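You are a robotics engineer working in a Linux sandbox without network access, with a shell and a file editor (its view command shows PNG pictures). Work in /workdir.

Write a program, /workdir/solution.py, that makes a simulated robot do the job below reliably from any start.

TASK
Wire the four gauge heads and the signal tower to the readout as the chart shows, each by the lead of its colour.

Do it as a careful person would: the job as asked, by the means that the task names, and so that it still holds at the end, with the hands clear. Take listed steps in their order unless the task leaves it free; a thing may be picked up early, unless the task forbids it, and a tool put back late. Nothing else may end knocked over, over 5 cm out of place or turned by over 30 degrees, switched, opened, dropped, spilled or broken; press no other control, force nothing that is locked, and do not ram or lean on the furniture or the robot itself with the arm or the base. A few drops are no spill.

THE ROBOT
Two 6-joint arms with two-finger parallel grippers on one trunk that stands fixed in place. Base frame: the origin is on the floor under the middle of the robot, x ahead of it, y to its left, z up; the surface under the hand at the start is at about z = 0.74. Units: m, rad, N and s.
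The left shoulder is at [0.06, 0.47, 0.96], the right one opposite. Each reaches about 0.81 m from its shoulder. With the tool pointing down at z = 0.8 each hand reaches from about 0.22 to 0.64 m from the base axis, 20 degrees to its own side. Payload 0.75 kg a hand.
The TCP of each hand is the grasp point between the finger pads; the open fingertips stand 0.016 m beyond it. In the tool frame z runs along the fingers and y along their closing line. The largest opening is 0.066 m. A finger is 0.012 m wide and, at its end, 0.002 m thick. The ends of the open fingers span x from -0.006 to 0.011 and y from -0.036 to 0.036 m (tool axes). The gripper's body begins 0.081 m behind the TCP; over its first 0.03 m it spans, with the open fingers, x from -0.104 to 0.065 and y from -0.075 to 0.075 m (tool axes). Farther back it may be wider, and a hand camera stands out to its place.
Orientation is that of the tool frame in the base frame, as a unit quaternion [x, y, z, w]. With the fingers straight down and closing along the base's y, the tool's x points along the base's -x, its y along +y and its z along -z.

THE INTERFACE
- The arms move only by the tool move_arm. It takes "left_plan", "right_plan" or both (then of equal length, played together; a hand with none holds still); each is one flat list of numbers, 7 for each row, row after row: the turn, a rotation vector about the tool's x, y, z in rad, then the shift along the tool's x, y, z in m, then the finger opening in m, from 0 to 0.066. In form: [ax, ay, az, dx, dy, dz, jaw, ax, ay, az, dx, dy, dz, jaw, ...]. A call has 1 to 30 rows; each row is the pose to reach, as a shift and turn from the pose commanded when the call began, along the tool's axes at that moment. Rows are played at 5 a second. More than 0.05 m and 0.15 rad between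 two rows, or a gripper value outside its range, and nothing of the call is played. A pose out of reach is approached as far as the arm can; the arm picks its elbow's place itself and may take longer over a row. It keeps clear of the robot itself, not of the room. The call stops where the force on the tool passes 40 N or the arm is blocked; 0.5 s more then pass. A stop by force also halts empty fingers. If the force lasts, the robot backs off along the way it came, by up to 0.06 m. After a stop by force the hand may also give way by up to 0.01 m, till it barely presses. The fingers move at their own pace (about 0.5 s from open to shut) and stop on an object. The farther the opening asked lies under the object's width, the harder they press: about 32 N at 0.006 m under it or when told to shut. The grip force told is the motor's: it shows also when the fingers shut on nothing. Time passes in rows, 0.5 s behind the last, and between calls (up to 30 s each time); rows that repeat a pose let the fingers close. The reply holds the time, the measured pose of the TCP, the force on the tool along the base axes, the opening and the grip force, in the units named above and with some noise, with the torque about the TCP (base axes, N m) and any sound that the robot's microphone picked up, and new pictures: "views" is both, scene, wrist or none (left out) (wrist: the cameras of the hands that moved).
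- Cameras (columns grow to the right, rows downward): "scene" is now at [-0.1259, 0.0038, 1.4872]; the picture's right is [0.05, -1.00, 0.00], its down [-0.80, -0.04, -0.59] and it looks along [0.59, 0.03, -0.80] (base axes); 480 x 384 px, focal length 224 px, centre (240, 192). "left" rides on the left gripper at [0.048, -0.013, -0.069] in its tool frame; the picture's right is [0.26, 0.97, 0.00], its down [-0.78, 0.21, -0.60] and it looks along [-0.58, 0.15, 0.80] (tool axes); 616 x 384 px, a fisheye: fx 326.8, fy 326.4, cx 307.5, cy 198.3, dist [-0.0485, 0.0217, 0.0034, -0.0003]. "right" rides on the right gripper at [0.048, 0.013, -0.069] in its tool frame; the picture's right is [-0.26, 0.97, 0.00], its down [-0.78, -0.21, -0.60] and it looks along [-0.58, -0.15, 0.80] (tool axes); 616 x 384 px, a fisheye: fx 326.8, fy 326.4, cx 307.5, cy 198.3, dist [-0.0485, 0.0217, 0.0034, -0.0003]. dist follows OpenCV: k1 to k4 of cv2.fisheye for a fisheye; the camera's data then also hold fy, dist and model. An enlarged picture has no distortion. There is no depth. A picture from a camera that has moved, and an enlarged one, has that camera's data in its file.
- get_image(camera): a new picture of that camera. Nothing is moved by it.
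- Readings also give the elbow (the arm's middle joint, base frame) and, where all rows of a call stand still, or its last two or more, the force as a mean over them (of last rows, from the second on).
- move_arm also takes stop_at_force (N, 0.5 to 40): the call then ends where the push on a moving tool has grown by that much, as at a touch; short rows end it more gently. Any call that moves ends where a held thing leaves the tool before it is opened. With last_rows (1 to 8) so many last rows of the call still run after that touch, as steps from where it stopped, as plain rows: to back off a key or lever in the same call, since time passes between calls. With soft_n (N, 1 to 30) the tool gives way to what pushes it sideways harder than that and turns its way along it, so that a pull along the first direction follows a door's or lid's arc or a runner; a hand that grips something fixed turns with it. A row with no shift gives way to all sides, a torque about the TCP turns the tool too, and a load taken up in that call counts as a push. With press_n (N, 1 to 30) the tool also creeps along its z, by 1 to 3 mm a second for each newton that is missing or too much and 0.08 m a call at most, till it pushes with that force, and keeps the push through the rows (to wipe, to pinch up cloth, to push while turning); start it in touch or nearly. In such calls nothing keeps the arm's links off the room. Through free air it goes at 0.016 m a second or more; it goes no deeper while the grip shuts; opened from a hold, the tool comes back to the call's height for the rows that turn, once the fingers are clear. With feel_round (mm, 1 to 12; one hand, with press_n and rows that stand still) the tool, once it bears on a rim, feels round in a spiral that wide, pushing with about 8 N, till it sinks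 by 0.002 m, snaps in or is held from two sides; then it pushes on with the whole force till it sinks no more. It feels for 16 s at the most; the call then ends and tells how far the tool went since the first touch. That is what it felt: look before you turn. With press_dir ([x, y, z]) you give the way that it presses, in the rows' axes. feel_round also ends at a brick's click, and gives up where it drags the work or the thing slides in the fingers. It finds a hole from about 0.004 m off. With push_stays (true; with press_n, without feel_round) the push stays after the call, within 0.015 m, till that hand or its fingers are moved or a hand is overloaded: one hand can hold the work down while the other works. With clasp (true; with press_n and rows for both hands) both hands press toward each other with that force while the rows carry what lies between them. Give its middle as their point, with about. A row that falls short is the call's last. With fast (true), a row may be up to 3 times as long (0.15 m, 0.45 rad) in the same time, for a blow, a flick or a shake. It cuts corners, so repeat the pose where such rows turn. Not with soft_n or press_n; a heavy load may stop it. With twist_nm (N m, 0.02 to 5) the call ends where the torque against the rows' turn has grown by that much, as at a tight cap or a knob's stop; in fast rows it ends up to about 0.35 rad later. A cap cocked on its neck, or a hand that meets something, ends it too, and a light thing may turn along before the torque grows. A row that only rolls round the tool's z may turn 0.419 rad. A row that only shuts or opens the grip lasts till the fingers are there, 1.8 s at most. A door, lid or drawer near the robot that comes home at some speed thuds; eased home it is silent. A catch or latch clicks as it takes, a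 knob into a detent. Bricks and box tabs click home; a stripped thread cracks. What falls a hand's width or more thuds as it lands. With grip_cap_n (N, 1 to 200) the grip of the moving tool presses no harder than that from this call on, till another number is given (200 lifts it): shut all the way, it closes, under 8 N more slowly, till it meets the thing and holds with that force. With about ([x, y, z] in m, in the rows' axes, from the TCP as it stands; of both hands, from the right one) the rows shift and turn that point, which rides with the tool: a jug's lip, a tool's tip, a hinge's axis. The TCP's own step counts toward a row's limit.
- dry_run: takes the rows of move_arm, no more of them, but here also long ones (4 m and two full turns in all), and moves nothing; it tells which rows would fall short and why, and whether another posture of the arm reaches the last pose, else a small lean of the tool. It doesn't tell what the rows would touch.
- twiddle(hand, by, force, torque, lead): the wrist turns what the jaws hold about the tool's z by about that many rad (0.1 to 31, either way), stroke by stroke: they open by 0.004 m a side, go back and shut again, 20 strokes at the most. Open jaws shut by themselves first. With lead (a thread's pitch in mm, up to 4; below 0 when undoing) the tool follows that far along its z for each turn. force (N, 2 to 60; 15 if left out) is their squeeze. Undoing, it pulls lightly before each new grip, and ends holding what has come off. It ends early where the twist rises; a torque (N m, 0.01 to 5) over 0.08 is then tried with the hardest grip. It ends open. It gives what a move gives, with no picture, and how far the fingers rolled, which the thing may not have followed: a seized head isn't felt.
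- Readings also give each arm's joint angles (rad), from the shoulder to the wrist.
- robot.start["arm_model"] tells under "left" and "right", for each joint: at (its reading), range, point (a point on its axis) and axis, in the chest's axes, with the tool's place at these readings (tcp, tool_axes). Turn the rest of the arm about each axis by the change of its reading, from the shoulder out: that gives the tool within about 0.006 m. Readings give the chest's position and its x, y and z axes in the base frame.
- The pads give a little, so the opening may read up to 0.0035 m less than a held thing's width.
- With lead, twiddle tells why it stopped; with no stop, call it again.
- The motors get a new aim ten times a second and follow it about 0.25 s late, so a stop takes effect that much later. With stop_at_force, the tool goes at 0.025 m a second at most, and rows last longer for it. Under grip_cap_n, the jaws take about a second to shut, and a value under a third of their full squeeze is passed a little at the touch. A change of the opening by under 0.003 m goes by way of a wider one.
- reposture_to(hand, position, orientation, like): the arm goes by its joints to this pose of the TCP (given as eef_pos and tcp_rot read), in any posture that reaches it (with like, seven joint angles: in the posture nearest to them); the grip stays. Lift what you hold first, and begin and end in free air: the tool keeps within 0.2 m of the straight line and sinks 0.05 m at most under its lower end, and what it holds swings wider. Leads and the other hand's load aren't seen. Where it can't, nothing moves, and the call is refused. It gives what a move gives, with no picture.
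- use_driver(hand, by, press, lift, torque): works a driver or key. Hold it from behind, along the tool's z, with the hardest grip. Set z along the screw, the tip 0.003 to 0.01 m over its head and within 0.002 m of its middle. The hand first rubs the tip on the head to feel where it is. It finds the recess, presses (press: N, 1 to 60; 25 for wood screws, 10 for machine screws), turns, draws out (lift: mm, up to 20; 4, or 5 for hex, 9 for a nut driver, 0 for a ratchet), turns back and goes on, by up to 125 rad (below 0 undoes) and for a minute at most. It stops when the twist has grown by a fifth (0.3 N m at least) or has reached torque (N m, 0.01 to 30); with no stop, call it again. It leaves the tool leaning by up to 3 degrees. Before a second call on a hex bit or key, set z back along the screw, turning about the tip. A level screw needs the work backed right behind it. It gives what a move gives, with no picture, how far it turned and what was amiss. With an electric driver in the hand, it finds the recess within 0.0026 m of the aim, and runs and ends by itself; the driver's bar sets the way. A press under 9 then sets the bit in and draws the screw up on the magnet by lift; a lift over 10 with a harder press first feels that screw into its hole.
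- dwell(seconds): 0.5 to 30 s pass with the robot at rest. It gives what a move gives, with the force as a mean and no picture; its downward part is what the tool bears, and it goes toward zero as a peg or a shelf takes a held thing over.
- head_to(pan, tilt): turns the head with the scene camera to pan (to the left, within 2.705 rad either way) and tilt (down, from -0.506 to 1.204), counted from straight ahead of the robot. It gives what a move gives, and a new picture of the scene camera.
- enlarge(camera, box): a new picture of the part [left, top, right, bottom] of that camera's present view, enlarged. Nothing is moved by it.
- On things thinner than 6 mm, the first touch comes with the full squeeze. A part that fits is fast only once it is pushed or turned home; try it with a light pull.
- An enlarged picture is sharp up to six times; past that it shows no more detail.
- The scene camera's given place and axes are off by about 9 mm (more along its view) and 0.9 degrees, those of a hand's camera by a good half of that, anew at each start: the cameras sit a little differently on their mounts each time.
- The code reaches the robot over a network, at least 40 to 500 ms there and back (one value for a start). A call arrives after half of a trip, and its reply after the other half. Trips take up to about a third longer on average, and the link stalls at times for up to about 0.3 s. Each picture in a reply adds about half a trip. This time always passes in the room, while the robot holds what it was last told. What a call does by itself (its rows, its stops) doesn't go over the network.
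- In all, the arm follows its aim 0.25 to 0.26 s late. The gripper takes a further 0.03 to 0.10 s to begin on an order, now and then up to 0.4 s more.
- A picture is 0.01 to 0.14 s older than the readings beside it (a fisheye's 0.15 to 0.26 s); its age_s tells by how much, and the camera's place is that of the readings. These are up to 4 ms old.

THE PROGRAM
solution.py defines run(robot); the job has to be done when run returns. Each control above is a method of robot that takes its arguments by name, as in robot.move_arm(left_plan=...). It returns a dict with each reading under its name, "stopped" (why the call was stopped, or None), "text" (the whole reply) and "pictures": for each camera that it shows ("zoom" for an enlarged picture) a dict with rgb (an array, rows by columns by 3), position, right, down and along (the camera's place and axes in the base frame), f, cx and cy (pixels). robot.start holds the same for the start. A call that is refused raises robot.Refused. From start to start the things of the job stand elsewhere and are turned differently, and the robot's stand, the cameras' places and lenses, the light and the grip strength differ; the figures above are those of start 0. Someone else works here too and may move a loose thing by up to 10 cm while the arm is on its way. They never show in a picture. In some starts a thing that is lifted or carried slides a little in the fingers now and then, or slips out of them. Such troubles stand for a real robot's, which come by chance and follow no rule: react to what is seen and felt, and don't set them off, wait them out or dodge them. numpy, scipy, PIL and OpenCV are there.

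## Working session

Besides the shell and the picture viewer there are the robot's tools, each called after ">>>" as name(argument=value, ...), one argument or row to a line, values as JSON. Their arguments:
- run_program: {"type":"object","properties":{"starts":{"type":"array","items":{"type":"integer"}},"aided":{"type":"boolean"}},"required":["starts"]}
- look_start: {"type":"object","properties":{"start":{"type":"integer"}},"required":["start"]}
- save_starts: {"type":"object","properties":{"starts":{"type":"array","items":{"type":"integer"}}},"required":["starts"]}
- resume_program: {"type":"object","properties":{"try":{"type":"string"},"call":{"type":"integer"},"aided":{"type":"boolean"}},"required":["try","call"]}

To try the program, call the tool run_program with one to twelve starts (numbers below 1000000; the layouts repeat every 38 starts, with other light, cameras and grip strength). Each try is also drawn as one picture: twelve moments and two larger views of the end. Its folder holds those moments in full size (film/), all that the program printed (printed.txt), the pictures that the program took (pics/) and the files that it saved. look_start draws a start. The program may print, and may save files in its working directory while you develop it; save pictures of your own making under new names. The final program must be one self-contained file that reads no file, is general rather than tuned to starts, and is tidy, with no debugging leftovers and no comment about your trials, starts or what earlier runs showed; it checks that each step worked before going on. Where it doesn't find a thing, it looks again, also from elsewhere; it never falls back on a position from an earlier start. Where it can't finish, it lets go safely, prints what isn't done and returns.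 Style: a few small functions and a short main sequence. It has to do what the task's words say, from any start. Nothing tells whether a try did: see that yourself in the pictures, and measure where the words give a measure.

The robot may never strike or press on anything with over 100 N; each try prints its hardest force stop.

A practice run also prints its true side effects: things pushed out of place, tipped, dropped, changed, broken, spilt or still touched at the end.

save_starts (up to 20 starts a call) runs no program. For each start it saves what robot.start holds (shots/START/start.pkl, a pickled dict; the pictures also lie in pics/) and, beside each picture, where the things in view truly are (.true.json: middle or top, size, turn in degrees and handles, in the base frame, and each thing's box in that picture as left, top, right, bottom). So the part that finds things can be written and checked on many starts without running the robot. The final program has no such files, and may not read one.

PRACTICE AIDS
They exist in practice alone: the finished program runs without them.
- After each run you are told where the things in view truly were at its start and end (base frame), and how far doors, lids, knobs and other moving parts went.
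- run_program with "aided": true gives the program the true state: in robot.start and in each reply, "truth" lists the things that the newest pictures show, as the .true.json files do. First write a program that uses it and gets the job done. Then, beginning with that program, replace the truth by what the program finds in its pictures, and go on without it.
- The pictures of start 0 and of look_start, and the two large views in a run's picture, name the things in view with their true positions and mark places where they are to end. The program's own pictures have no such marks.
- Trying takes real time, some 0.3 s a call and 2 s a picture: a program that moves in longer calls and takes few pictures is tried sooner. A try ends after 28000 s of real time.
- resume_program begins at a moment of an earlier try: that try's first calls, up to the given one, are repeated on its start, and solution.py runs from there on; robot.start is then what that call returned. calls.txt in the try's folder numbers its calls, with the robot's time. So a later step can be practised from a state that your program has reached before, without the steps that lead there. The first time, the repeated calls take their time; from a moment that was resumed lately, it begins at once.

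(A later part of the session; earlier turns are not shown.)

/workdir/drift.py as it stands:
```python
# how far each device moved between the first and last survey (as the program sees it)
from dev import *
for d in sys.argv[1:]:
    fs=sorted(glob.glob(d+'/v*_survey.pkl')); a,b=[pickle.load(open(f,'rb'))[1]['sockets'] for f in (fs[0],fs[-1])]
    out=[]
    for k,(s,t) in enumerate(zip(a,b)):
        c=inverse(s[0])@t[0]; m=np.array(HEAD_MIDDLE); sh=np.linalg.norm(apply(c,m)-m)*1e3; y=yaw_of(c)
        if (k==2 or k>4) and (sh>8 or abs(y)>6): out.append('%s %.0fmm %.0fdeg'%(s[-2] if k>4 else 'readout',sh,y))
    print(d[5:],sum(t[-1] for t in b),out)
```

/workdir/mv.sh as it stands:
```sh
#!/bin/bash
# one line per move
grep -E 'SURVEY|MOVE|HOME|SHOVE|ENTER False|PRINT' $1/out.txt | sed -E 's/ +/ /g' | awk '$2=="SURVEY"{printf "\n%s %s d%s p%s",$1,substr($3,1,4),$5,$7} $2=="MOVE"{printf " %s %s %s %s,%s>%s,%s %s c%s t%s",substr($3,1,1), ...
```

>>> run_program(
  starts=[28,29,30,31,32,33,34,35,36,37,64,46],
)

```text
start 28: the program ran to its end; ended at 487 s after 437 calls; force stops 0; side effects: none; picture: runs/029_start28/film.png
truly, at the start (base frame, m): blue lead middle [0.248, 0.013, 0.742]; blue plug middle [0.293, 0.141, 0.747], turned -28.0 degrees; blue plug middle [0.331, 0.12, 0.747], turned -28.0 degrees; yellow lead middle [0.389, 0.358, 0.743]; yellow plug middle [0.367, 0.223, 0.747], turned 5.0 degrees; yellow plug middle [0.411, 0.223, 0.747], turned 177.0 degrees; green lead middle [0.345, -0.316, 0.743]; green plug middle [0.291, -0.19, 0.747], turned 26.0 degrees; green plug middle [0.334, -0.181, 0.747], turned 13.0 degrees; red lead middle [0.405, -0.101, 0.743]; red plug middle [0.377, 0.032, 0.747], turned 170.0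 degrees; red plug middle [0.421, 0.034, 0.747], turned 172.0 degrees; black lead middle [0.419, -0.357, 0.744]; black plug middle [0.395, -0.223, 0.747], turned -179.0 degrees; black plug middle [0.439, -0.223, 0.747], turned -180.0 degrees; runout head middle [0.535, -0.183, 0.787], turned -83.0 degrees
truly, at the end (base frame, m): blue lead middle [0.453, 0.232, 0.771]; blue plug middle [0.622, 0.353, 0.771], turned -88.0 degrees; blue plug middle [0.492, 0.065, 0.77], turned -100.0 degrees; yellow lead middle [0.379, 0.24, 0.76]; yellow plug middle [0.495, 0.111, 0.77], turned -86.0 degrees; yellow plug middle [0.475, 0.254, 0.77], turned 67.0 degrees; green lead middle [0.402, -0.166, 0.771]; green plug middle [0.483, -0.027, 0.77], turned -94.0 degrees; green plug middle [0.476, -0.19, 0.77], turned -87.0 degrees; red lead middle [0.417, -0.149, 0.768]; red plug middle [0.528, -0.304, 0.77], turned -90.0 degrees; red plug middle [0.487, 0.019, 0.77], turned 84.0 degrees; black lead middle [0.437, -0.258, 0.754]; black plug middle [0.469, -0.401, 0.77], turned -88.0 degrees; black plug middle [0.478, -0.073, 0.77], turned 85.0 degrees; signal tower middle [0.527, -0.398, 0.814], turned -86.0 degrees
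Looking again: the left hand did not arrive.

start 29: the program ran to its end; ended at 616 s after 427 calls; force stops 0; side effects: none; picture: runs/029_start29/film.png
truly, at the start (base frame, m): blue lead middle [0.31, -0.167, 0.743]; blue plug middle [0.312, -0.044, 0.747], turned 161.0 degrees; blue plug middle [0.354, -0.056, 0.747], turned -11.0 degrees; yellow lead middle [0.406, 0.285, 0.743]; yellow plug middle [0.435, 0.151, 0.747], turned 26.0 degrees; yellow plug middle [0.475, 0.167, 0.747], turned -162.0 degrees; green lead middle [0.248, -0.39, 0.742]; green plug middle [0.287, -0.259, 0.747], turned -24.0 degrees; green plug middle [0.327, -0.279, 0.747], turned -26.0 degrees; red lead middle [0.449, -0.138, 0.743]; red plug middle [0.428, -0.004, 0.747], turned 174.0 degrees; red plug middle [0.472, -0.004, 0.747], turned 172.0 degrees; black lead middle [0.372, -0.422, 0.743]; black plug middle [0.386, -0.287, 0.747], turned 160.0 degrees; black plug middle [0.428, -0.298, 0.747], turned -10.0 degrees; runout head middle [0.541, -0.292, 0.787], turned -99.0 degrees
truly, at the end (base frame, m): blue lead middle [0.399, 0.116, 0.756]; blue plug middle [0.49, 0.282, 0.77], turned 100.0 degrees; yellow lead middle [0.388, 0.059, 0.753]; yellow plug middle [0.528, 0.01, 0.77], turned -97.0 degrees; yellow plug middle [0.511, 0.124, 0.77], turned 89.0 degrees; green lead middle [0.397, -0.227, 0.758]; green plug middle [0.483, -0.282, 0.77], turned -98.0 degrees; red lead middle [0.445, -0.231, 0.765]; red plug middle [0.513, -0.081, 0.77], turned -99.0 degrees; red plug middle [0.516, -0.398, 0.77], turned 79.0 degrees; black lead middle [0.455, -0.355, 0.755]; black plug middle [0.502, -0.501, 0.77], turned -89.0 degrees; signal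 tower middle [0.56, -0.5, 0.814], turned -90.0 degrees; flatness head middle [0.574, -0.407, 0.81], turned -98.0 degrees; finger cot jar middle [0.315, 0.785, 0.769], turned -90.0 degrees; dusting brush middle [0.39, 0.82, 0.787], turned -90.0 degrees
Looking again: the left arm fell short (stopped in row 7 (left hand): the held thing left the tool; the commanded pose is now the measured one).

start 30: the program ran to its end; ended at 517 s after 432 calls; force stops 0; side effects: none; picture: runs/029_start30/film.png
truly, at the start (base frame, m): blue lead middle [0.31, -0.113, 0.743]; blue plug middle [0.283, 0.02, 0.747], turned 177.0 degrees; blue plug middle [0.327, 0.022, 0.747], turned 14.0 degrees; yellow lead middle [0.428, 0.277, 0.743]; yellow plug middle [0.455, 0.144, 0.747], turned 25.0 degrees; yellow plug middle [0.495, 0.159, 0.747], turned -162.0 degrees; green lead middle [0.343, -0.484, 0.743]; green plug middle [0.302, -0.354, 0.747], turned -177.0 degrees; green plug middle [0.346, -0.348, 0.747], turned 14.0 degrees; red lead middle [0.43, -0.229, 0.743]; red plug middle [0.378, -0.103, 0.747], turned -174.0 degrees; red plug middle [0.421, -0.093, 0.747], turned -172.0 degrees; black lead middle [0.441, -0.413, 0.743]; black plug middle [0.439, -0.277, 0.747], turned 167.0 degrees; black plug middle [0.484, -0.283, 0.747], turned -1.0 degrees; flatness head middle [0.574, -0.404, 0.81], turned -87.0 degrees
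truly, at the end (base frame, m): blue lead middle [0.44, 0.096, 0.755]; blue plug middle [0.52, -0.05, 0.77], turned 100.0 degrees; blue plug middle [0.523, 0.26, 0.77], turned -67.0 degrees; yellow lead middle [0.411, 0.087, 0.755]; yellow plug middle [0.518, -0.004, 0.77], turned 99.0 degrees; yellow plug middle [0.544, 0.094, 0.77], turned 108.0 degrees; green lead middle [0.398, -0.235, 0.753]; green plug middle [0.527, -0.142, 0.77], turned -87.0 degrees; red lead middle [0.465, -0.292, 0.765]; red plug middle [0.524, -0.097, 0.77], turned 102.0 degrees; black lead middle [0.477, -0.359, 0.754]; black plug middle [0.53, -0.188, 0.77], turned -86.0 degrees; black plug middle [0.629, -0.485, 0.77], turned 103.0 degrees; finger cot jar middle [0.315, 0.785, 0.769], turned -90.0 degrees; flatness head middle [0.574, -0.404, 0.81], turned -87.0 degrees; dusting brush middle [0.39, 0.82, 0.787], turned -90.0 degrees

start 31: the program ran to its end; ended at 549 s after 436 calls; force stops 0; side effects: none; picture: runs/029_start31/film.png
truly, at the start (base frame, m): blue lead middle [0.319, -0.029, 0.743]; blue plug middle [0.309, 0.072, 0.747], turned -176.0 degrees; blue plug middle [0.353, 0.077, 0.747], turned 12.0 degrees; yellow lead middle [0.355, 0.324, 0.743]; yellow plug middle [0.306, 0.196, 0.747], turned -7.0 degrees; yellow plug middle [0.349, 0.187, 0.747], turned 165.0 degrees; green lead middle [0.292, -0.246, 0.743]; green plug middle [0.3, -0.106, 0.748], turned 157.0 degrees; green plug middle [0.343, -0.124, 0.747], turned -7.0 degrees; red lead middle [0.465, -0.049, 0.743]; red plug middle [0.405, 0.073, 0.747], turned 59.0 degrees; red plug middle [0.448, 0.086, 0.747], turned -164.0 degrees; black lead middle [0.368, -0.262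, 0.743]; black plug middle [0.385, -0.135, 0.747], turned 157.0 degrees; black plug middle [0.432, -0.133, 0.747], turned 153.0 degrees; runout head middle [0.528, -0.142, 0.787], turned -95.0 degrees
truly, at the end (base frame, m): blue lead middle [0.39, 0.253, 0.754]; blue plug middle [0.483, 0.391, 0.77], turned -82.0 degrees; blue plug middle [0.51, 0.108, 0.77], turned 96.0 degrees; yellow lead middle [0.371, 0.222, 0.751]; yellow plug middle [0.516, 0.154, 0.77], turned -104.0 degrees; yellow plug middle [0.486, 0.284, 0.77], turned 76.0 degrees; green lead middle [0.414, -0.102, 0.78]; green plug middle [0.498, 0.017, 0.771], turned 156.0 degrees; green plug middle [0.471, -0.136, 0.771], turned -113.0 degrees; red lead middle [0.467, -0.104, 0.76]; red plug middle [0.503, -0.244, 0.771], turned 107.0 degrees; red plug middle [0.504, 0.061, 0.77], turned 102.0 degrees; black lead middle [0.435, -0.206, 0.758]; black plug middle [0.493, -0.029, 0.77], turned 81.0 degrees; thickness head middle [0.539, 0.406, 0.815], turned -75.0 degrees; signal tower middle [0.563, -0.352, 0.814], turned -84.0 degrees
Looking again: something holds the red plug back.

start 32: the program ran to its end; ended at 722 s after 554 calls; force stops 2, the hardest at 46 N; side effects: none; picture: runs/029_start32/film.png
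truly, at the start (base frame, m): blue lead middle [0.313, -0.054, 0.743]; blue plug middle [0.288, 0.08, 0.747], turned 177.0 degrees; blue plug middle [0.332, 0.081, 0.747], turned 12.0 degrees; yellow lead middle [0.426, 0.387, 0.743]; yellow plug middle [0.368, 0.263, 0.747], turned -11.0 degrees; yellow plug middle [0.41, 0.251, 0.747], turned 161.0 degrees; green lead middle [0.263, -0.337, 0.742]; green plug middle [0.313, -0.21, 0.747], turned -31.0 degrees; green plug middle [0.35, -0.233, 0.747], turned -31.0 degrees; red lead middle [0.404, 0.043, 0.743]; red plug middle [0.447, 0.172, 0.747], turned 146.0 degrees; red plug middle [0.486, 0.152, 0.747], turned 145.0 degrees; black lead middle [0.393, -0.283, 0.743]; black plug middle [0.384, -0.144, 0.747], turned 159.0 degrees; black plug middle [0.425, -0.159, 0.747], turned -16.0 degrees; bore head middle [0.566, 0.267, 0.797], turned -81.0 degrees
truly, at the end (base frame, m): blue lead middle [0.478, 0.258, 0.767]; blue plug middle [0.531, 0.112, 0.77], turned 108.0 degrees; blue plug middle [0.615, 0.405, 0.77], turned 121.0 degrees; yellow lead middle [0.389, 0.212, 0.752]; yellow plug middle [0.53, 0.158, 0.77], turned -96.0 degrees; yellow plug middle [0.508, 0.259, 0.77], turned 68.0 degrees; green lead middle [0.4, -0.002, 0.753]; green plug middle [0.465, -0.112, 0.77], turned -110.0 degrees; green plug middle [0.532, 0.02, 0.77], turned 90.0 degrees; red lead middle [0.429, -0.092, 0.761]; red plug middle [0.531, -0.252, 0.77], turned -93.0 degrees; red plug middle [0.53, 0.065, 0.77], turned 92.0 degrees; black lead middle [0.4, -0.091, 0.764]; black plug middle [0.533, -0.026, 0.77], turned -87.0 degrees; black plug middle [0.44, -0.256, 0.748], turned -159.0 degrees; signal tower middle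 [0.527, -0.326, 0.814], turned -152.0 degrees
Looking again: the right arm fell short (stopped in row 13 (right hand): the force on the tool passed its limit at 46 N (the readings are from after the stop); the commanded pose is now the measured one).
Looking again: something holds the green plug back.
Looking again: the red plug did not click.

start 33: the program ran to its end; ended at 594 s after 439 calls; force stops 0; side effects: none; picture: runs/029_start33/film.png
truly, at the start (base frame, m): blue lead middle [0.277, -0.112, 0.743]; blue plug middle [0.31, 0.02, 0.747], turned 152.0 degrees; blue plug middle [0.35, 0.003, 0.747], turned -13.0 degrees; yellow lead middle [0.41, 0.336, 0.743]; yellow plug middle [0.336, 0.221, 0.747], turned -19.0 degrees; yellow plug middle [0.376, 0.204, 0.747], turned 154.0 degrees; green lead middle [0.344, -0.393, 0.743]; green plug middle [0.32, -0.259, 0.747], turned 174.0 degrees; green plug middle [0.364, -0.259, 0.747], turned 9.0 degrees; red lead middle [0.46, -0.03, 0.743]; red plug middle [0.412, 0.097, 0.747], turned 39.0 degrees; red plug middle [0.455, 0.106, 0.747], turned 40.0 degrees; black lead middle [0.435, -0.327, 0.743]; black plug middle [0.412, -0.2, 0.747], turned -169.0 degrees; black plug middle [0.454, -0.19, 0.747], turned 15.0 degrees; gauge readout middle [0.563, 0.019, 0.8], turned -89.0 degrees
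truly, at the end (base frame, m): blue lead middle [0.409, 0.235, 0.759]; blue plug middle [0.534, 0.379, 0.77], turned -111.0 degrees; blue plug middle [0.488, 0.065, 0.77], turned 95.0 degrees; yellow lead middle [0.359, 0.197, 0.752]; yellow plug middle [0.489, 0.11, 0.77], turned -83.0 degrees; yellow plug middle [0.484, 0.256, 0.77], turned -102.0 degrees; green lead middle [0.389, -0.156, 0.758]; green plug middle [0.49, -0.028, 0.77], turned -91.0 degrees; green plug middle [0.497, -0.198, 0.77], turned -112.0 degrees; red lead middle [0.422, -0.143, 0.765]; red plug middle [0.49, 0.018, 0.77], turned 95.0 degrees; red plug middle [0.481, -0.299, 0.77], turned 105.0 degrees; black lead middle [0.478, -0.244, 0.77]; black plug middle [0.491, -0.074, 0.77], turned -93.0 degrees; thickness head middle [0.59, 0.366, 0.815], turned -104.0 degrees; flatness head middle [0.537, -0.282, 0.81], turned -74.0 degrees
Looking again: the red plug sits badly between the fingers.

start 34: the program ran to its end; ended at 1037 s after 742 calls; force stops 0; side effects: none; picture: runs/029_start34/film.png
truly, at the start (base frame, m): blue lead middle [0.376, -0.038, 0.743]; blue plug middle [0.313, 0.082, 0.747], turned -170.0 degrees; blue plug middle [0.355, 0.096, 0.747], turned 42.0 degrees; yellow lead middle [0.489, 0.405, 0.743]; yellow plug middle [0.421, 0.287, 0.747], turned -16.0 degrees; yellow plug middle [0.462, 0.272, 0.747], turned 157.0 degrees; green lead middle [0.361, -0.27, 0.744]; green plug middle [0.272, -0.167, 0.747], turned 32.0 degrees; green plug middle [0.308, -0.145, 0.747], turned 29.0 degrees; red lead middle [0.464, 0.077, 0.743]; red plug middle [0.375, 0.181, 0.747], turned -155.0 degrees; red plug middle [0.413, 0.203,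 0.747], turned -156.0 degrees; black lead middle [0.401, -0.232, 0.743]; black plug middle [0.406, -0.095, 0.747], turned 168.0 degrees; black plug middle [0.448, -0.105, 0.747], turned 153.0 degrees; runout head middle [0.573, -0.135, 0.787], turned -84.0 degrees
truly, at the end (base frame, m): blue lead middle [0.493, 0.26, 0.769]; blue plug middle [0.529, 0.106, 0.77], turned -70.0 degrees; yellow lead middle [0.394, 0.18, 0.751]; yellow plug middle [0.521, 0.152, 0.77], turned -81.0 degrees; yellow plug middle [0.503, 0.293, 0.77], turned 104.0 degrees; green lead middle [0.464, -0.125, 0.754]; green plug middle [0.515, -0.141, 0.77], turned -91.0 degrees; green plug middle [0.544, 0.016, 0.77], turned 99.0 degrees; red lead middle [0.492, -0.108, 0.769]; red plug middle [0.536, 0.061, 0.77], turned 101.0 degrees; red plug middle [0.524, -0.26, 0.77], turned 102.0 degrees; black lead middle [0.458, -0.193, 0.762]; black plug middle [0.527, -0.351, 0.769], turned -84.0 degrees; black plug middle [0.551, -0.03, 0.77], turned 98.0 degrees; signal tower middle [0.585, -0.349, 0.814], turned -88.0 degrees; bore head middle [0.56, 0.299, 0.797], turned -85.0 degrees
Looking again: something holds the blue plug back.
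Looking again: the black plug is not where it was.
Looking again: the black plug is not where it was.
Looking again: the black plug is not where it was.
Looking again: the black plug is not where it was.
Looking again: the black plug is not where it was.
Looking again: the black plug did not find its socket.
Looking again: the black plug is held too near its pin.

start 35: the program ran to its end; ended at 1344 s after 1055 calls; force stops 0; side effects: none; picture: runs/029_start35/film.png
truly, at the start (base frame, m): blue lead middle [0.384, -0.103, 0.743]; blue plug middle [0.301, 0.005, 0.747], turned -159.0 degrees; blue plug middle [0.34, 0.026, 0.747], turned 49.0 degrees; yellow lead middle [0.361, 0.387, 0.743]; yellow plug middle [0.397, 0.255, 0.747], turned 29.0 degrees; yellow plug middle [0.436, 0.273, 0.747], turned -159.0 degrees; green lead middle [0.358, -0.385, 0.743]; green plug middle [0.3, -0.261, 0.747], turned -169.0 degrees; green plug middle [0.342, -0.249, 0.747], turned 19.0 degrees; red lead middle [0.481, -0.007, 0.743]; red plug middle [0.439, 0.115, 0.747], turned -163.0 degrees; red plug middle [0.48, 0.13, 0.747], turned -166.0 degrees; black lead middle [0.32, -0.287, 0.747]; black plug middle [0.318, -0.155, 0.747], turned 169.0 degrees; black plug middle [0.362, -0.159, 0.747], turned -4.0 degrees; gauge readout middle [0.581, 0.021, 0.8], turned -89.0 degrees
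truly, at the end (base frame, m): blue lead middle [0.433, 0.154, 0.768]; blue plug middle [0.498, 0.057, 0.77], turned -88.0 degrees; blue plug middle [0.436, 0.367, 0.77], turned 102.0 degrees; yellow lead middle [0.361, 0.15, 0.752]; yellow plug middle [0.497, 0.104, 0.77], turned 121.0 degrees; green lead middle [0.436, -0.053, 0.76]; green plug middle [0.506, -0.033, 0.77], turned -65.0 degrees; green plug middle [0.475, -0.182, 0.77], turned 76.0 degrees; red lead middle [0.446, -0.159, 0.771]; red plug middle [0.502, 0.012, 0.771], turned 98.0 degrees; red plug middle [0.506, -0.298, 0.77], turned -91.0 degrees; black lead middle [0.449, -0.154, 0.77]; black plug middle [0.507, -0.077, 0.77], turned 87.0 degrees; black plug middle [0.476, -0.371, 0.77], turned 67.0 degrees; thickness head middle [0.494, 0.372, 0.815], turned -87.0 degrees; signal tower middle [0.532, -0.392, 0.814], turned -109.0 degrees
Looking again: the red plug did not find its socket.
Looking again: out of the left arm's reach.
Looking again: out of the left arm's reach.
Looking again: the socket for the blue plug is not where it was.
Looking again: something holds the blue plug back.
Looking again: something holds the blue plug back.
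Looking again: something holds the blue plug back.
Looking again: something holds the blue plug back.
Looking again: the blue plug is not where it was.
Looking again: something holds the blue plug back.
Looking again: the blue plug is not where it was.
Looking again: out of the left arm's reach.
Looking again: out of the left arm's reach.
Looking again: the blue plug is not where it was.

start 36: the program ran to its end; ended at 519 s after 429 calls; force stops 0; side effects: none; picture: runs/029_start36/film.png
truly, at the start (base frame, m): blue lead middle [0.277, -0.055, 0.743]; blue plug middle [0.235, 0.074, 0.747], turned -176.0 degrees; blue plug middle [0.278, 0.081, 0.747], turned 20.0 degrees; yellow lead middle [0.433, 0.314, 0.743]; yellow plug middle [0.354, 0.202, 0.747], turned -21.0 degrees; yellow plug middle [0.393, 0.183, 0.747], turned 151.0 degrees; green lead middle [0.303, -0.371, 0.743]; green plug middle [0.252, -0.245, 0.747], turned -172.0 degrees; green plug middle [0.295, -0.235, 0.747], turned 18.0 degrees; red lead middle [0.41, -0.102, 0.743]; red plug middle [0.338, 0.014, 0.747], turned -164.0 degrees; red plug middle [0.379, 0.031, 0.747], turned -165.0 degrees; black lead middle [0.429, -0.361, 0.743]; black plug middle [0.398, -0.228, 0.747], turned 179.0 degrees; black plug middle [0.442, -0.225, 0.747], turned 9.0 degrees; gauge readout middle [0.544, -0.027, 0.8], turned -73.0 degrees
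truly, at the end (base frame, m): blue lead middle [0.408, 0.148, 0.771]; blue plug middle [0.461, -0.004, 0.77], turned -75.0 degrees; blue plug middle [0.512, 0.306, 0.77], turned -102.0 degrees; yellow lead middle [0.324, 0.124, 0.754]; yellow plug middle [0.446, 0.04, 0.77], turned -79.0 degrees; yellow plug middle [0.455, 0.174, 0.77], turned -53.0 degrees; green lead middle [0.371, -0.178, 0.756]; green plug middle [0.488, -0.092, 0.77], turned -74.0 degrees; green plug middle [0.51, -0.225, 0.77], turned 162.0 degrees; red lead middle [0.404, -0.219, 0.77]; red plug middle [0.474, -0.36, 0.771], turned -114.0 degrees; red plug middle [0.474, -0.049, 0.77], turned 110.0 degrees; black lead middle [0.445, -0.326, 0.754]; black plug middle [0.482, -0.447, 0.77], turned 90.0 degrees; black plug middle [0.502, -0.137, 0.77], turned 110.0 degrees; signal tower middle [0.54, -0.452, 0.814], turned -95.0 degrees
Looking again: the fingers do not hold the blue plug.

start 37: the program ran to its end; ended at 656 s after 512 calls; force stops 0; side effects: none; picture: runs/029_start37/film.png
truly, at the start (base frame, m): blue lead middle [0.279, 0.095, 0.743]; blue plug middle [0.225, 0.22, 0.747], turned -170.0 degrees; blue plug middle [0.267, 0.231, 0.747], turned 26.0 degrees; yellow lead middle [0.35, 0.414, 0.743]; yellow plug middle [0.311, 0.283, 0.747], turned -2.0 degrees; yellow plug middle [0.354, 0.277, 0.747], turned 170.0 degrees; green lead middle [0.222, -0.226, 0.743]; green plug middle [0.223, -0.09, 0.747], turned 166.0 degrees; green plug middle [0.266, -0.097, 0.747], turned -4.0 degrees; red lead middle [0.398, -0.001, 0.743]; red plug middle [0.402, 0.112, 0.747], turned -163.0 degrees; red plug middle [0.443, 0.128, 0.747], turned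 -171.0 degrees; black lead middle [0.439, -0.161, 0.743]; black plug middle [0.421, -0.045, 0.747], turned -155.0 degrees; black plug middle [0.46, -0.025, 0.747], turned 30.0 degrees; flatness head middle [0.493, -0.26, 0.81], turned -91.0 degrees
truly, at the end (base frame, m): blue lead middle [0.358, 0.227, 0.754]; blue plug middle [0.44, 0.401, 0.77], turned -57.0 degrees; blue plug middle [0.491, 0.102, 0.77], turned 94.0 degrees; yellow lead middle [0.355, 0.184, 0.754]; yellow plug middle [0.459, 0.271, 0.77], turned 112.0 degrees; yellow plug middle [0.489, 0.148, 0.77], turned 90.0 degrees; green lead middle [0.358, -0.068, 0.753]; green plug middle [0.492, 0.01, 0.77], turned -82.0 degrees; green plug middle [0.482, -0.143, 0.77], turned -89.0 degrees; red lead middle [0.426, -0.129, 0.772]; red plug middle [0.492, 0.055, 0.77], turned 93.0 degrees; red plug middle [0.452, -0.234, 0.77], turned 85.0 degrees; black lead middle [0.426, -0.193, 0.769]; black plug middle [0.493, -0.036, 0.77], turned 90.0 degrees; thickness head middle [0.49, 0.43, 0.815], turned -60.0 degrees; bore head middle [0.512, 0.293, 0.797], turned -67.0 degrees
Looking again: the red plug did not click.
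Looking again: the left arm fell short (stopped in row 14 (left hand): the held thing left the tool; the commanded pose is now the measured one).

start 64: the program ran to its end; ended at 1192 s after 700 calls; force stops 0; side effects: none; picture: runs/029_start64/film.png
truly, at the start (base frame, m): blue lead middle [0.376, 0.072, 0.749]; blue plug middle [0.277, 0.163, 0.747], turned -145.0 degrees; blue plug middle [0.311, 0.189, 0.747], turned 40.0 degrees; yellow lead middle [0.417, 0.335, 0.743]; yellow plug middle [0.401, 0.199, 0.747], turned 7.0 degrees; yellow plug middle [0.444, 0.201, 0.747], turned 179.0 degrees; green lead middle [0.306, -0.344, 0.743]; green plug middle [0.27, -0.213, 0.747], turned -179.0 degrees; green plug middle [0.314, -0.208, 0.747], turned 12.0 degrees; red lead middle [0.373, -0.057, 0.743]; red plug middle [0.394, 0.078, 0.747], turned 157.0 degrees; red plug middle [0.435, 0.064, 0.747], turned 147.0 degrees; black lead middle [0.42, -0.337, 0.743]; black plug middle [0.39, -0.204, 0.747], turned 178.0 degrees; black plug middle [0.434, -0.202, 0.747], turned 9.0 degrees; gauge readout middle [0.58, 0.006, 0.8], turned -101.0 degrees
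truly, at the end (base frame, m): blue lead middle [0.44, 0.163, 0.764]; blue plug middle [0.516, 0.065, 0.77], turned 80.0 degrees; blue plug middle [0.481, 0.368, 0.77], turned -74.0 degrees; yellow lead middle [0.381, 0.137, 0.751]; yellow plug middle [0.527, 0.11, 0.77], turned 70.0 degrees; yellow plug middle [0.486, 0.224, 0.77], turned 109.0 degrees; green lead middle [0.438, -0.162, 0.753]; green plug middle [0.473, -0.191, 0.77], turned -94.0 degrees; green plug middle [0.5, -0.026, 0.77], turned -95.0 degrees; red lead middle [0.44, -0.1, 0.766]; red plug middle [0.508, 0.02, 0.77], turned -90.0 degrees; red plug middle [0.48, -0.314, 0.77], turned 61.0 degrees; black lead middle [0.504, -0.192, 0.792]; black plug middle [0.49, -0.071, 0.77], turned 86.0 degrees; thickness head middle [0.537, 0.383, 0.815], turned -75.0 degrees; flatness head middle [0.533, -0.338, 0.81], turned -113.0 degrees
Looking again: a head in the way did not follow the hand.
Looking again: something holds the green plug back.
Looking again: something holds the green plug back.

start 46: the program ran to its end; ended at 1239 s after 687 calls; force stops 1, the hardest at 40 N; side effects: none; picture: runs/029_start46/film.png
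truly, at the start (base frame, m): blue lead middle [0.272, -0.139, 0.743]; blue plug middle [0.272, -0.003, 0.747], turned 166.0 degrees; blue plug middle [0.315, -0.01, 0.747], turned 2.0 degrees; yellow lead middle [0.349, 0.224, 0.743]; yellow plug middle [0.404, 0.099, 0.747], turned 38.0 degrees; yellow plug middle [0.441, 0.122, 0.747], turned -150.0 degrees; green lead middle [0.328, -0.4, 0.743]; green plug middle [0.309, -0.266, 0.747], turned 179.0 degrees; green plug middle [0.351, -0.266, 0.747], turned 6.0 degrees; red lead middle [0.423, -0.123, 0.743]; red plug middle [0.43, 0.013, 0.747], turned 162.0 degrees; red plug middle [0.473, 0.004, 0.747], turned 161.0 degrees; black lead middle [0.401, -0.449, 0.743]; black plug middle [0.388, -0.313, 0.747], turned 138.0 degrees; black plug middle [0.433, -0.317, 0.747], turned 2.0 degrees; flatness head middle [0.5, -0.403, 0.81], turned -89.0 degrees
truly, at the end (base frame, m): blue lead middle [0.475, 0.098, 0.776]; blue plug middle [0.633, 0.203, 0.77], turned -74.0 degrees; blue plug middle [0.524, -0.044, 0.769], turned -80.0 degrees; yellow lead middle [0.38, 0.027, 0.753]; yellow plug middle [0.525, 0.002, 0.77], turned 86.0 degrees; yellow plug middle [0.493, 0.101, 0.77], turned 110.0 degrees; green lead middle [0.397, -0.243, 0.766]; green plug middle [0.522, -0.136, 0.77], turned -88.0 degrees; green plug middle [0.474, -0.288, 0.77], turned 84.0 degrees; red lead middle [0.42, -0.239, 0.766]; red plug middle [0.523, -0.091, 0.77], turned -91.0 degrees; red plug middle [0.458, -0.377, 0.771], turned 92.0 degrees; black lead middle [0.438, -0.319, 0.762]; black plug middle [0.52, -0.182, 0.77], turned -88.0 degrees; black plug middle [0.561, -0.443, 0.77], turned 90.0 degrees; flatness head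 middle [0.517, -0.378, 0.81], turned -91.0 degrees
Looking again: a head in the way did not follow the hand.
Looking again: the right arm fell short (stopped in row 4 (right hand): the held thing left the tool; the commanded pose is now the measured one).
Looking again: the fingers do not hold the green plug.
Looking again: the left arm fell short (stopped in row 3 (left hand): the arm was blocked; the commanded pose is now the measured one).
Looking again: the right hand did not arrive.
Looking again: the right arm fell short (stopped in row 1 (right hand): the force on the tool passed its limit at 40 N (the readings are from after the stop); the commanded pose is now the measured one).
Looking again: the left arm fell short (stopped in row 3 (left hand): the arm was blocked; the commanded pose is now the measured one).
Looking again: the left arm fell short (stopped in row 3 (left hand): the arm was blocked; the commanded pose is now the measured one).
Looking again: the left arm fell short (stopped in row 3 (left hand): the arm was blocked; the commanded pose is now the measured one).
```

```bash
cd /workdir; cp -r src src_029; python3 drift.py runs/029_*; for s in 32 34 35; do ./mv.sh runs/029_start$s | cut -c1-150; done
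```

```text
029_start28 10 []
029_start29 10 []
029_start30 10 ['black 32mm 15deg']
029_start31 10 []
029_start32 10 []
029_start33 10 ['black 40mm 23deg', 'red 33mm 23deg']
029_start34 10 []
029_start35 10 ['red 11mm -1deg']
029_start36 10 []
029_start37 10 ['red 29mm -1deg']
029_start46 10 ['blue 9mm -6deg', 'red 30mm -2deg', 'black 35mm 18deg']
029_start64 10 ['red 38mm -20deg', 'black 40mm 3deg']

[63] v002 d0 p10 r black connect 383,-134>542,-29 r0.0 c0.8 t0.00 True/1
[97] v010 d1 p9 r black connect 429,-149>492,-348 r-8.0 c1.8 t0.00 True/1
[128] v018 d2 p8 r green connect 313,-201>465,-127 r0.0 c0.8 t0.00 True/3
[162] v026 d3 p7 r green connect 357,-226>541,16 r8.0 c3.6 t0.19 !the right arm fell short (stopped in row 13 (right hand): th
[188] v030 d3 p7 r green connect 380,-245>541,16 r8.0 c3.1 t0.02 !something holds the green plug back.
[219] v038 d3 p7 r green hand_over 385,-241>400,0 r0.0 c4.7 t0.08
[243] v042 d3 p7 l green connect 402,30>541,16 r0.0 c2.6 t0.00 True/4
[277] v050 d4 p6 l red connect 489,159>541,62 r0.0 c0.7 t0.01 True/2
[309] v058 d5 p5 l red hand_over 450,180>430,90 r0.0 c4.5 t0.01
[333] v062 d5 p5 r red connect 452,87>537,-259 r0.0 c1.9 t0.03 False/5 !the red plug did not click.
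[373] v070 d5 p5 r red connect 450,93>538,-256 r0.0 c4.1 t0.05 True/1
[404] v078 d6 p4 l yellow connect 404,236>519,256 r0.0 c0.5 t0.00 True/1
[435] v086 d7 p3 l yellow connect 363,247>539,154 r0.0 c0.8 t0.00 True/3
[468] v094 d8 p2 r blue tug 281,-19>293,-88 r0.0 c5.0 t0.59
[491] v095 d8 p2 l blue connect 275,88>540,108 r0.0 c1.8 t0.06 True/2
[523] v103 d9 p1 l blue connect 316,13>625,405 r-8.0 c2.4 t0.03 True/1
[554] v111 d10 p0

[63] v002 d0 p10 l yellow connect 407,278>525,157 r0.0 c0.8 t0.01 True/2
[98] v012 d1 p9 l yellow connect 486,270>506,298 r0.0 c2.4 t0.18 True/2
[133] v022 d2 p8 l blue connect 344,110>533,112 r0.0 c0.9 t0.00 True/2
[168] v032 d3 p7 l blue connect 302,96>641,390 r0.0 c1.9 t0.00 !something holds the blue plug back.
[198] v041 d3 p5 l blue connect 624,418>641,390 r0.0 c5.4 t0.27 True/1
[229] v049 d4 p4 r green connect 297,-127>548,21 r16.0 c1.3 t0.00 True/2
[261] v057 d5 p3 r green connect 253,-157>521,-135 r0.0 c4.5 t0.05 True/1
[292] v065 d6 p2 r black connect 222,-89>556,-23 r0.0 c2.4 t0.00 !the black plug is not where it was.
[309] v067 d6 p2 r black connect 222,-104>534,-346 r0.0 c3.6 t0.00 !the black plug is not where it was.
[326] v069 d6 p2 r black tug 435,-99>366,-85 r0.0 c4.2 t0.34
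[362] v070 d6 p2 r black connect 412,-97>556,-23 r0.0 c2.8 t0.00 True/2
[397] v078 d7 p1 r black hand_over 222,-104>370,-300 r0.0 c5.5 t0.00 !the black plug is not where it was.
[414] v080 d7 p1 r black connect 223,-103>534,-346 r0.0 c6.4 t0.00 !the black plug is not where it was.
[431] v082 d7 p1 r black hand_over 223,-85>370,-300 r0.0 c7.5 t0.00 !the black plug is not where it was.
[448] v084 d7 p1 l red connect 405,251>540,67 r0.0 c5.4 t0.37 True/4
[507] v094 d8 p2 l red tug 456,202>428,117 r0.0 c8.6 t0.52
[530] v095 d8 p1 l red hand_over 424,178>280,-150 r-8.0 c9.3 t0.33
[554] v100 d8 p2 r red connect 278,-134>531,-253 r0.0 c2.9 t0.15 True/1
[585] v108 d9 p1 l black tug 451,56>367,25 r0.0 c7.4 t0.22
[610] v109 d9 p1 r black connect 450,99>534,-346 r-8.0 c4.9 t0.00 miss miss miss miss miss miss !the black plug did not find its socket.
[677] v137 d9 p1 r black connect 454,95>534,-346 r-8.0 c6.9 t0.00 !the black plug is held too near its pin.
[707] v145 d9 p1 r black connect 444,104>534,-346 r-8.0 c9.4 t0.10 True/2
[742] v155 d10 p0

[63] v002 d0 p10 r black connect 316,-142>520,-74 r0.0 c0.9 t0.00 True/2
[95] v010 d1 p9 r black connect 362,-148>483,-394 r-8.0 c2.1 t0.08 True/1
[126] v018 d2 p8 r green connect 293,-248>520,-28 r0.0 c1.3 t0.01 True/5
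[161] v026 d3 p7 r green connect 388,-248>484,-186 r0.0 c1.8 t0.02 True/3
[194] v034 d4 p6 l red connect 433,125>519,17 r0.0 c2.3 t0.11 True/2
[229] v042 d5 p5 l red hand_over 474,139>280,-150 r-8.0 c6.8 t0.09
[253] v047 d5 p5 r red connect 266,-144>505,-300 r0.0 c2.5 t0.11 miss miss miss miss miss miss !the red plug did not find its socket.
[332] v075 d5 p5 r red connect 295,-150>515,-299 r0.0 c4.3 t0.08 True/1
[363] v083 d6 p4 l yellow connect 400,242>518,109 r0.0 c0.8 t0.01 True/1
[394] v091 d7 p3 l yellow connect 459,273>499,224 r0.0 c0.8 t0.04 True/1
[425] v099 d8 p2 r blue connect 401,-221>518,63 r16.0 c5.5 t0.19 True/2
[457] v107 d9 p1 r blue hand_over 421,-106>400,60 r0.0 c4.5 t0.01
[481] v111 d9 p1 r blue tug 411,-31>392,-77 r0.0 c5.5 t0.02
[505] v112 d9 p1 r blue hand_over 403,-1>370,150 r-8.0 c8.3 t0.17
[529] v116 d9 p1 l blue connect 374,119>448,368 r0.0 c1.2 t0.01 !out of the left arm's reach.
[553] v120 d9 p1 l blue connect 375,111>448,368 r0.0 c6.4 t0.19 !out of the left arm's reach.
[580] v124 d9 p1 r blue tug 416,44>409,-44 r0.0 c7.8 t0.21
[601] v125 d9 p1 l blue hand_over 368,44>370,360 r0.0 c7.9 t0.00
[625] v130 d9 p1 l blue connect 355,318>448,368 r0.0 c3.1 t0.01 !the socket for the blue plug is not where it was.
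[656] v140 d9 p1 l blue connect 367,308>448,368 r0.0 c4.3 t0.00 !something holds the blue plug back.
[686] v148 d9 p1 l blue connect 357,312>448,368 r0.0 c6.9 t0.00 !something holds the blue plug back.
[716] v156 d9 p1 l blue connect 352,305>448,367 r0.0 c8.1 t0.00 !something holds the blue plug back.
[746] v164 d9 p1 l blue connect 366,290>448,367 r8.0 c7.8 t0.00 !something holds the blue plug back.
[779] v174 d9 p1 l blue hand_over 359,298>370,360 r0.0 c8.8 t0.00 !the blue plug is not where it was.
[795] v176 d9 p1 l blue connect 320,318>448,367 r0.0 c9.0 t0.01 !something holds the blue plug back.
[825] v184 d9 p1 l blue hand_over 321,325>370,360 r0.0 c10.7 t0.00 !the blue plug is not where it was.
[841] v187 d9 p1 l blue connect 321,325>448,367 r0.0 c11.6 t0.01 !out of the left arm's reach.
[865] v191 d9 p1 l blue connect 318,325>448,367 r0.0 c14.4 t0.02 !out of the left arm's reach.
[889] v196 d9 p1 l blue tug 286,287>265,200 r16.0 c13.9 t0.02
[911] v197 d9 p0 l blue hand_over 311,318>370,360 r0.0 c12.9 t0.00
[940] v201 d9 p1 l blue tug 352,295>384,210 r0.0 c10.7 t0.03
[963] v202 d9 p0 l blue connect 393,304>448,367 r8.0 c12.5 t0.02 !the blue plug is not where it was.
[982] v204 d9 p0 l blue tug 352,184>337,136 r0.0 c13.8 t0.02
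[1010] v205 d9 p1 l blue connect 379,253>448,367 r0.0 c13.8 t0.03 miss miss True/1
[1055] v221 d10 p0
```

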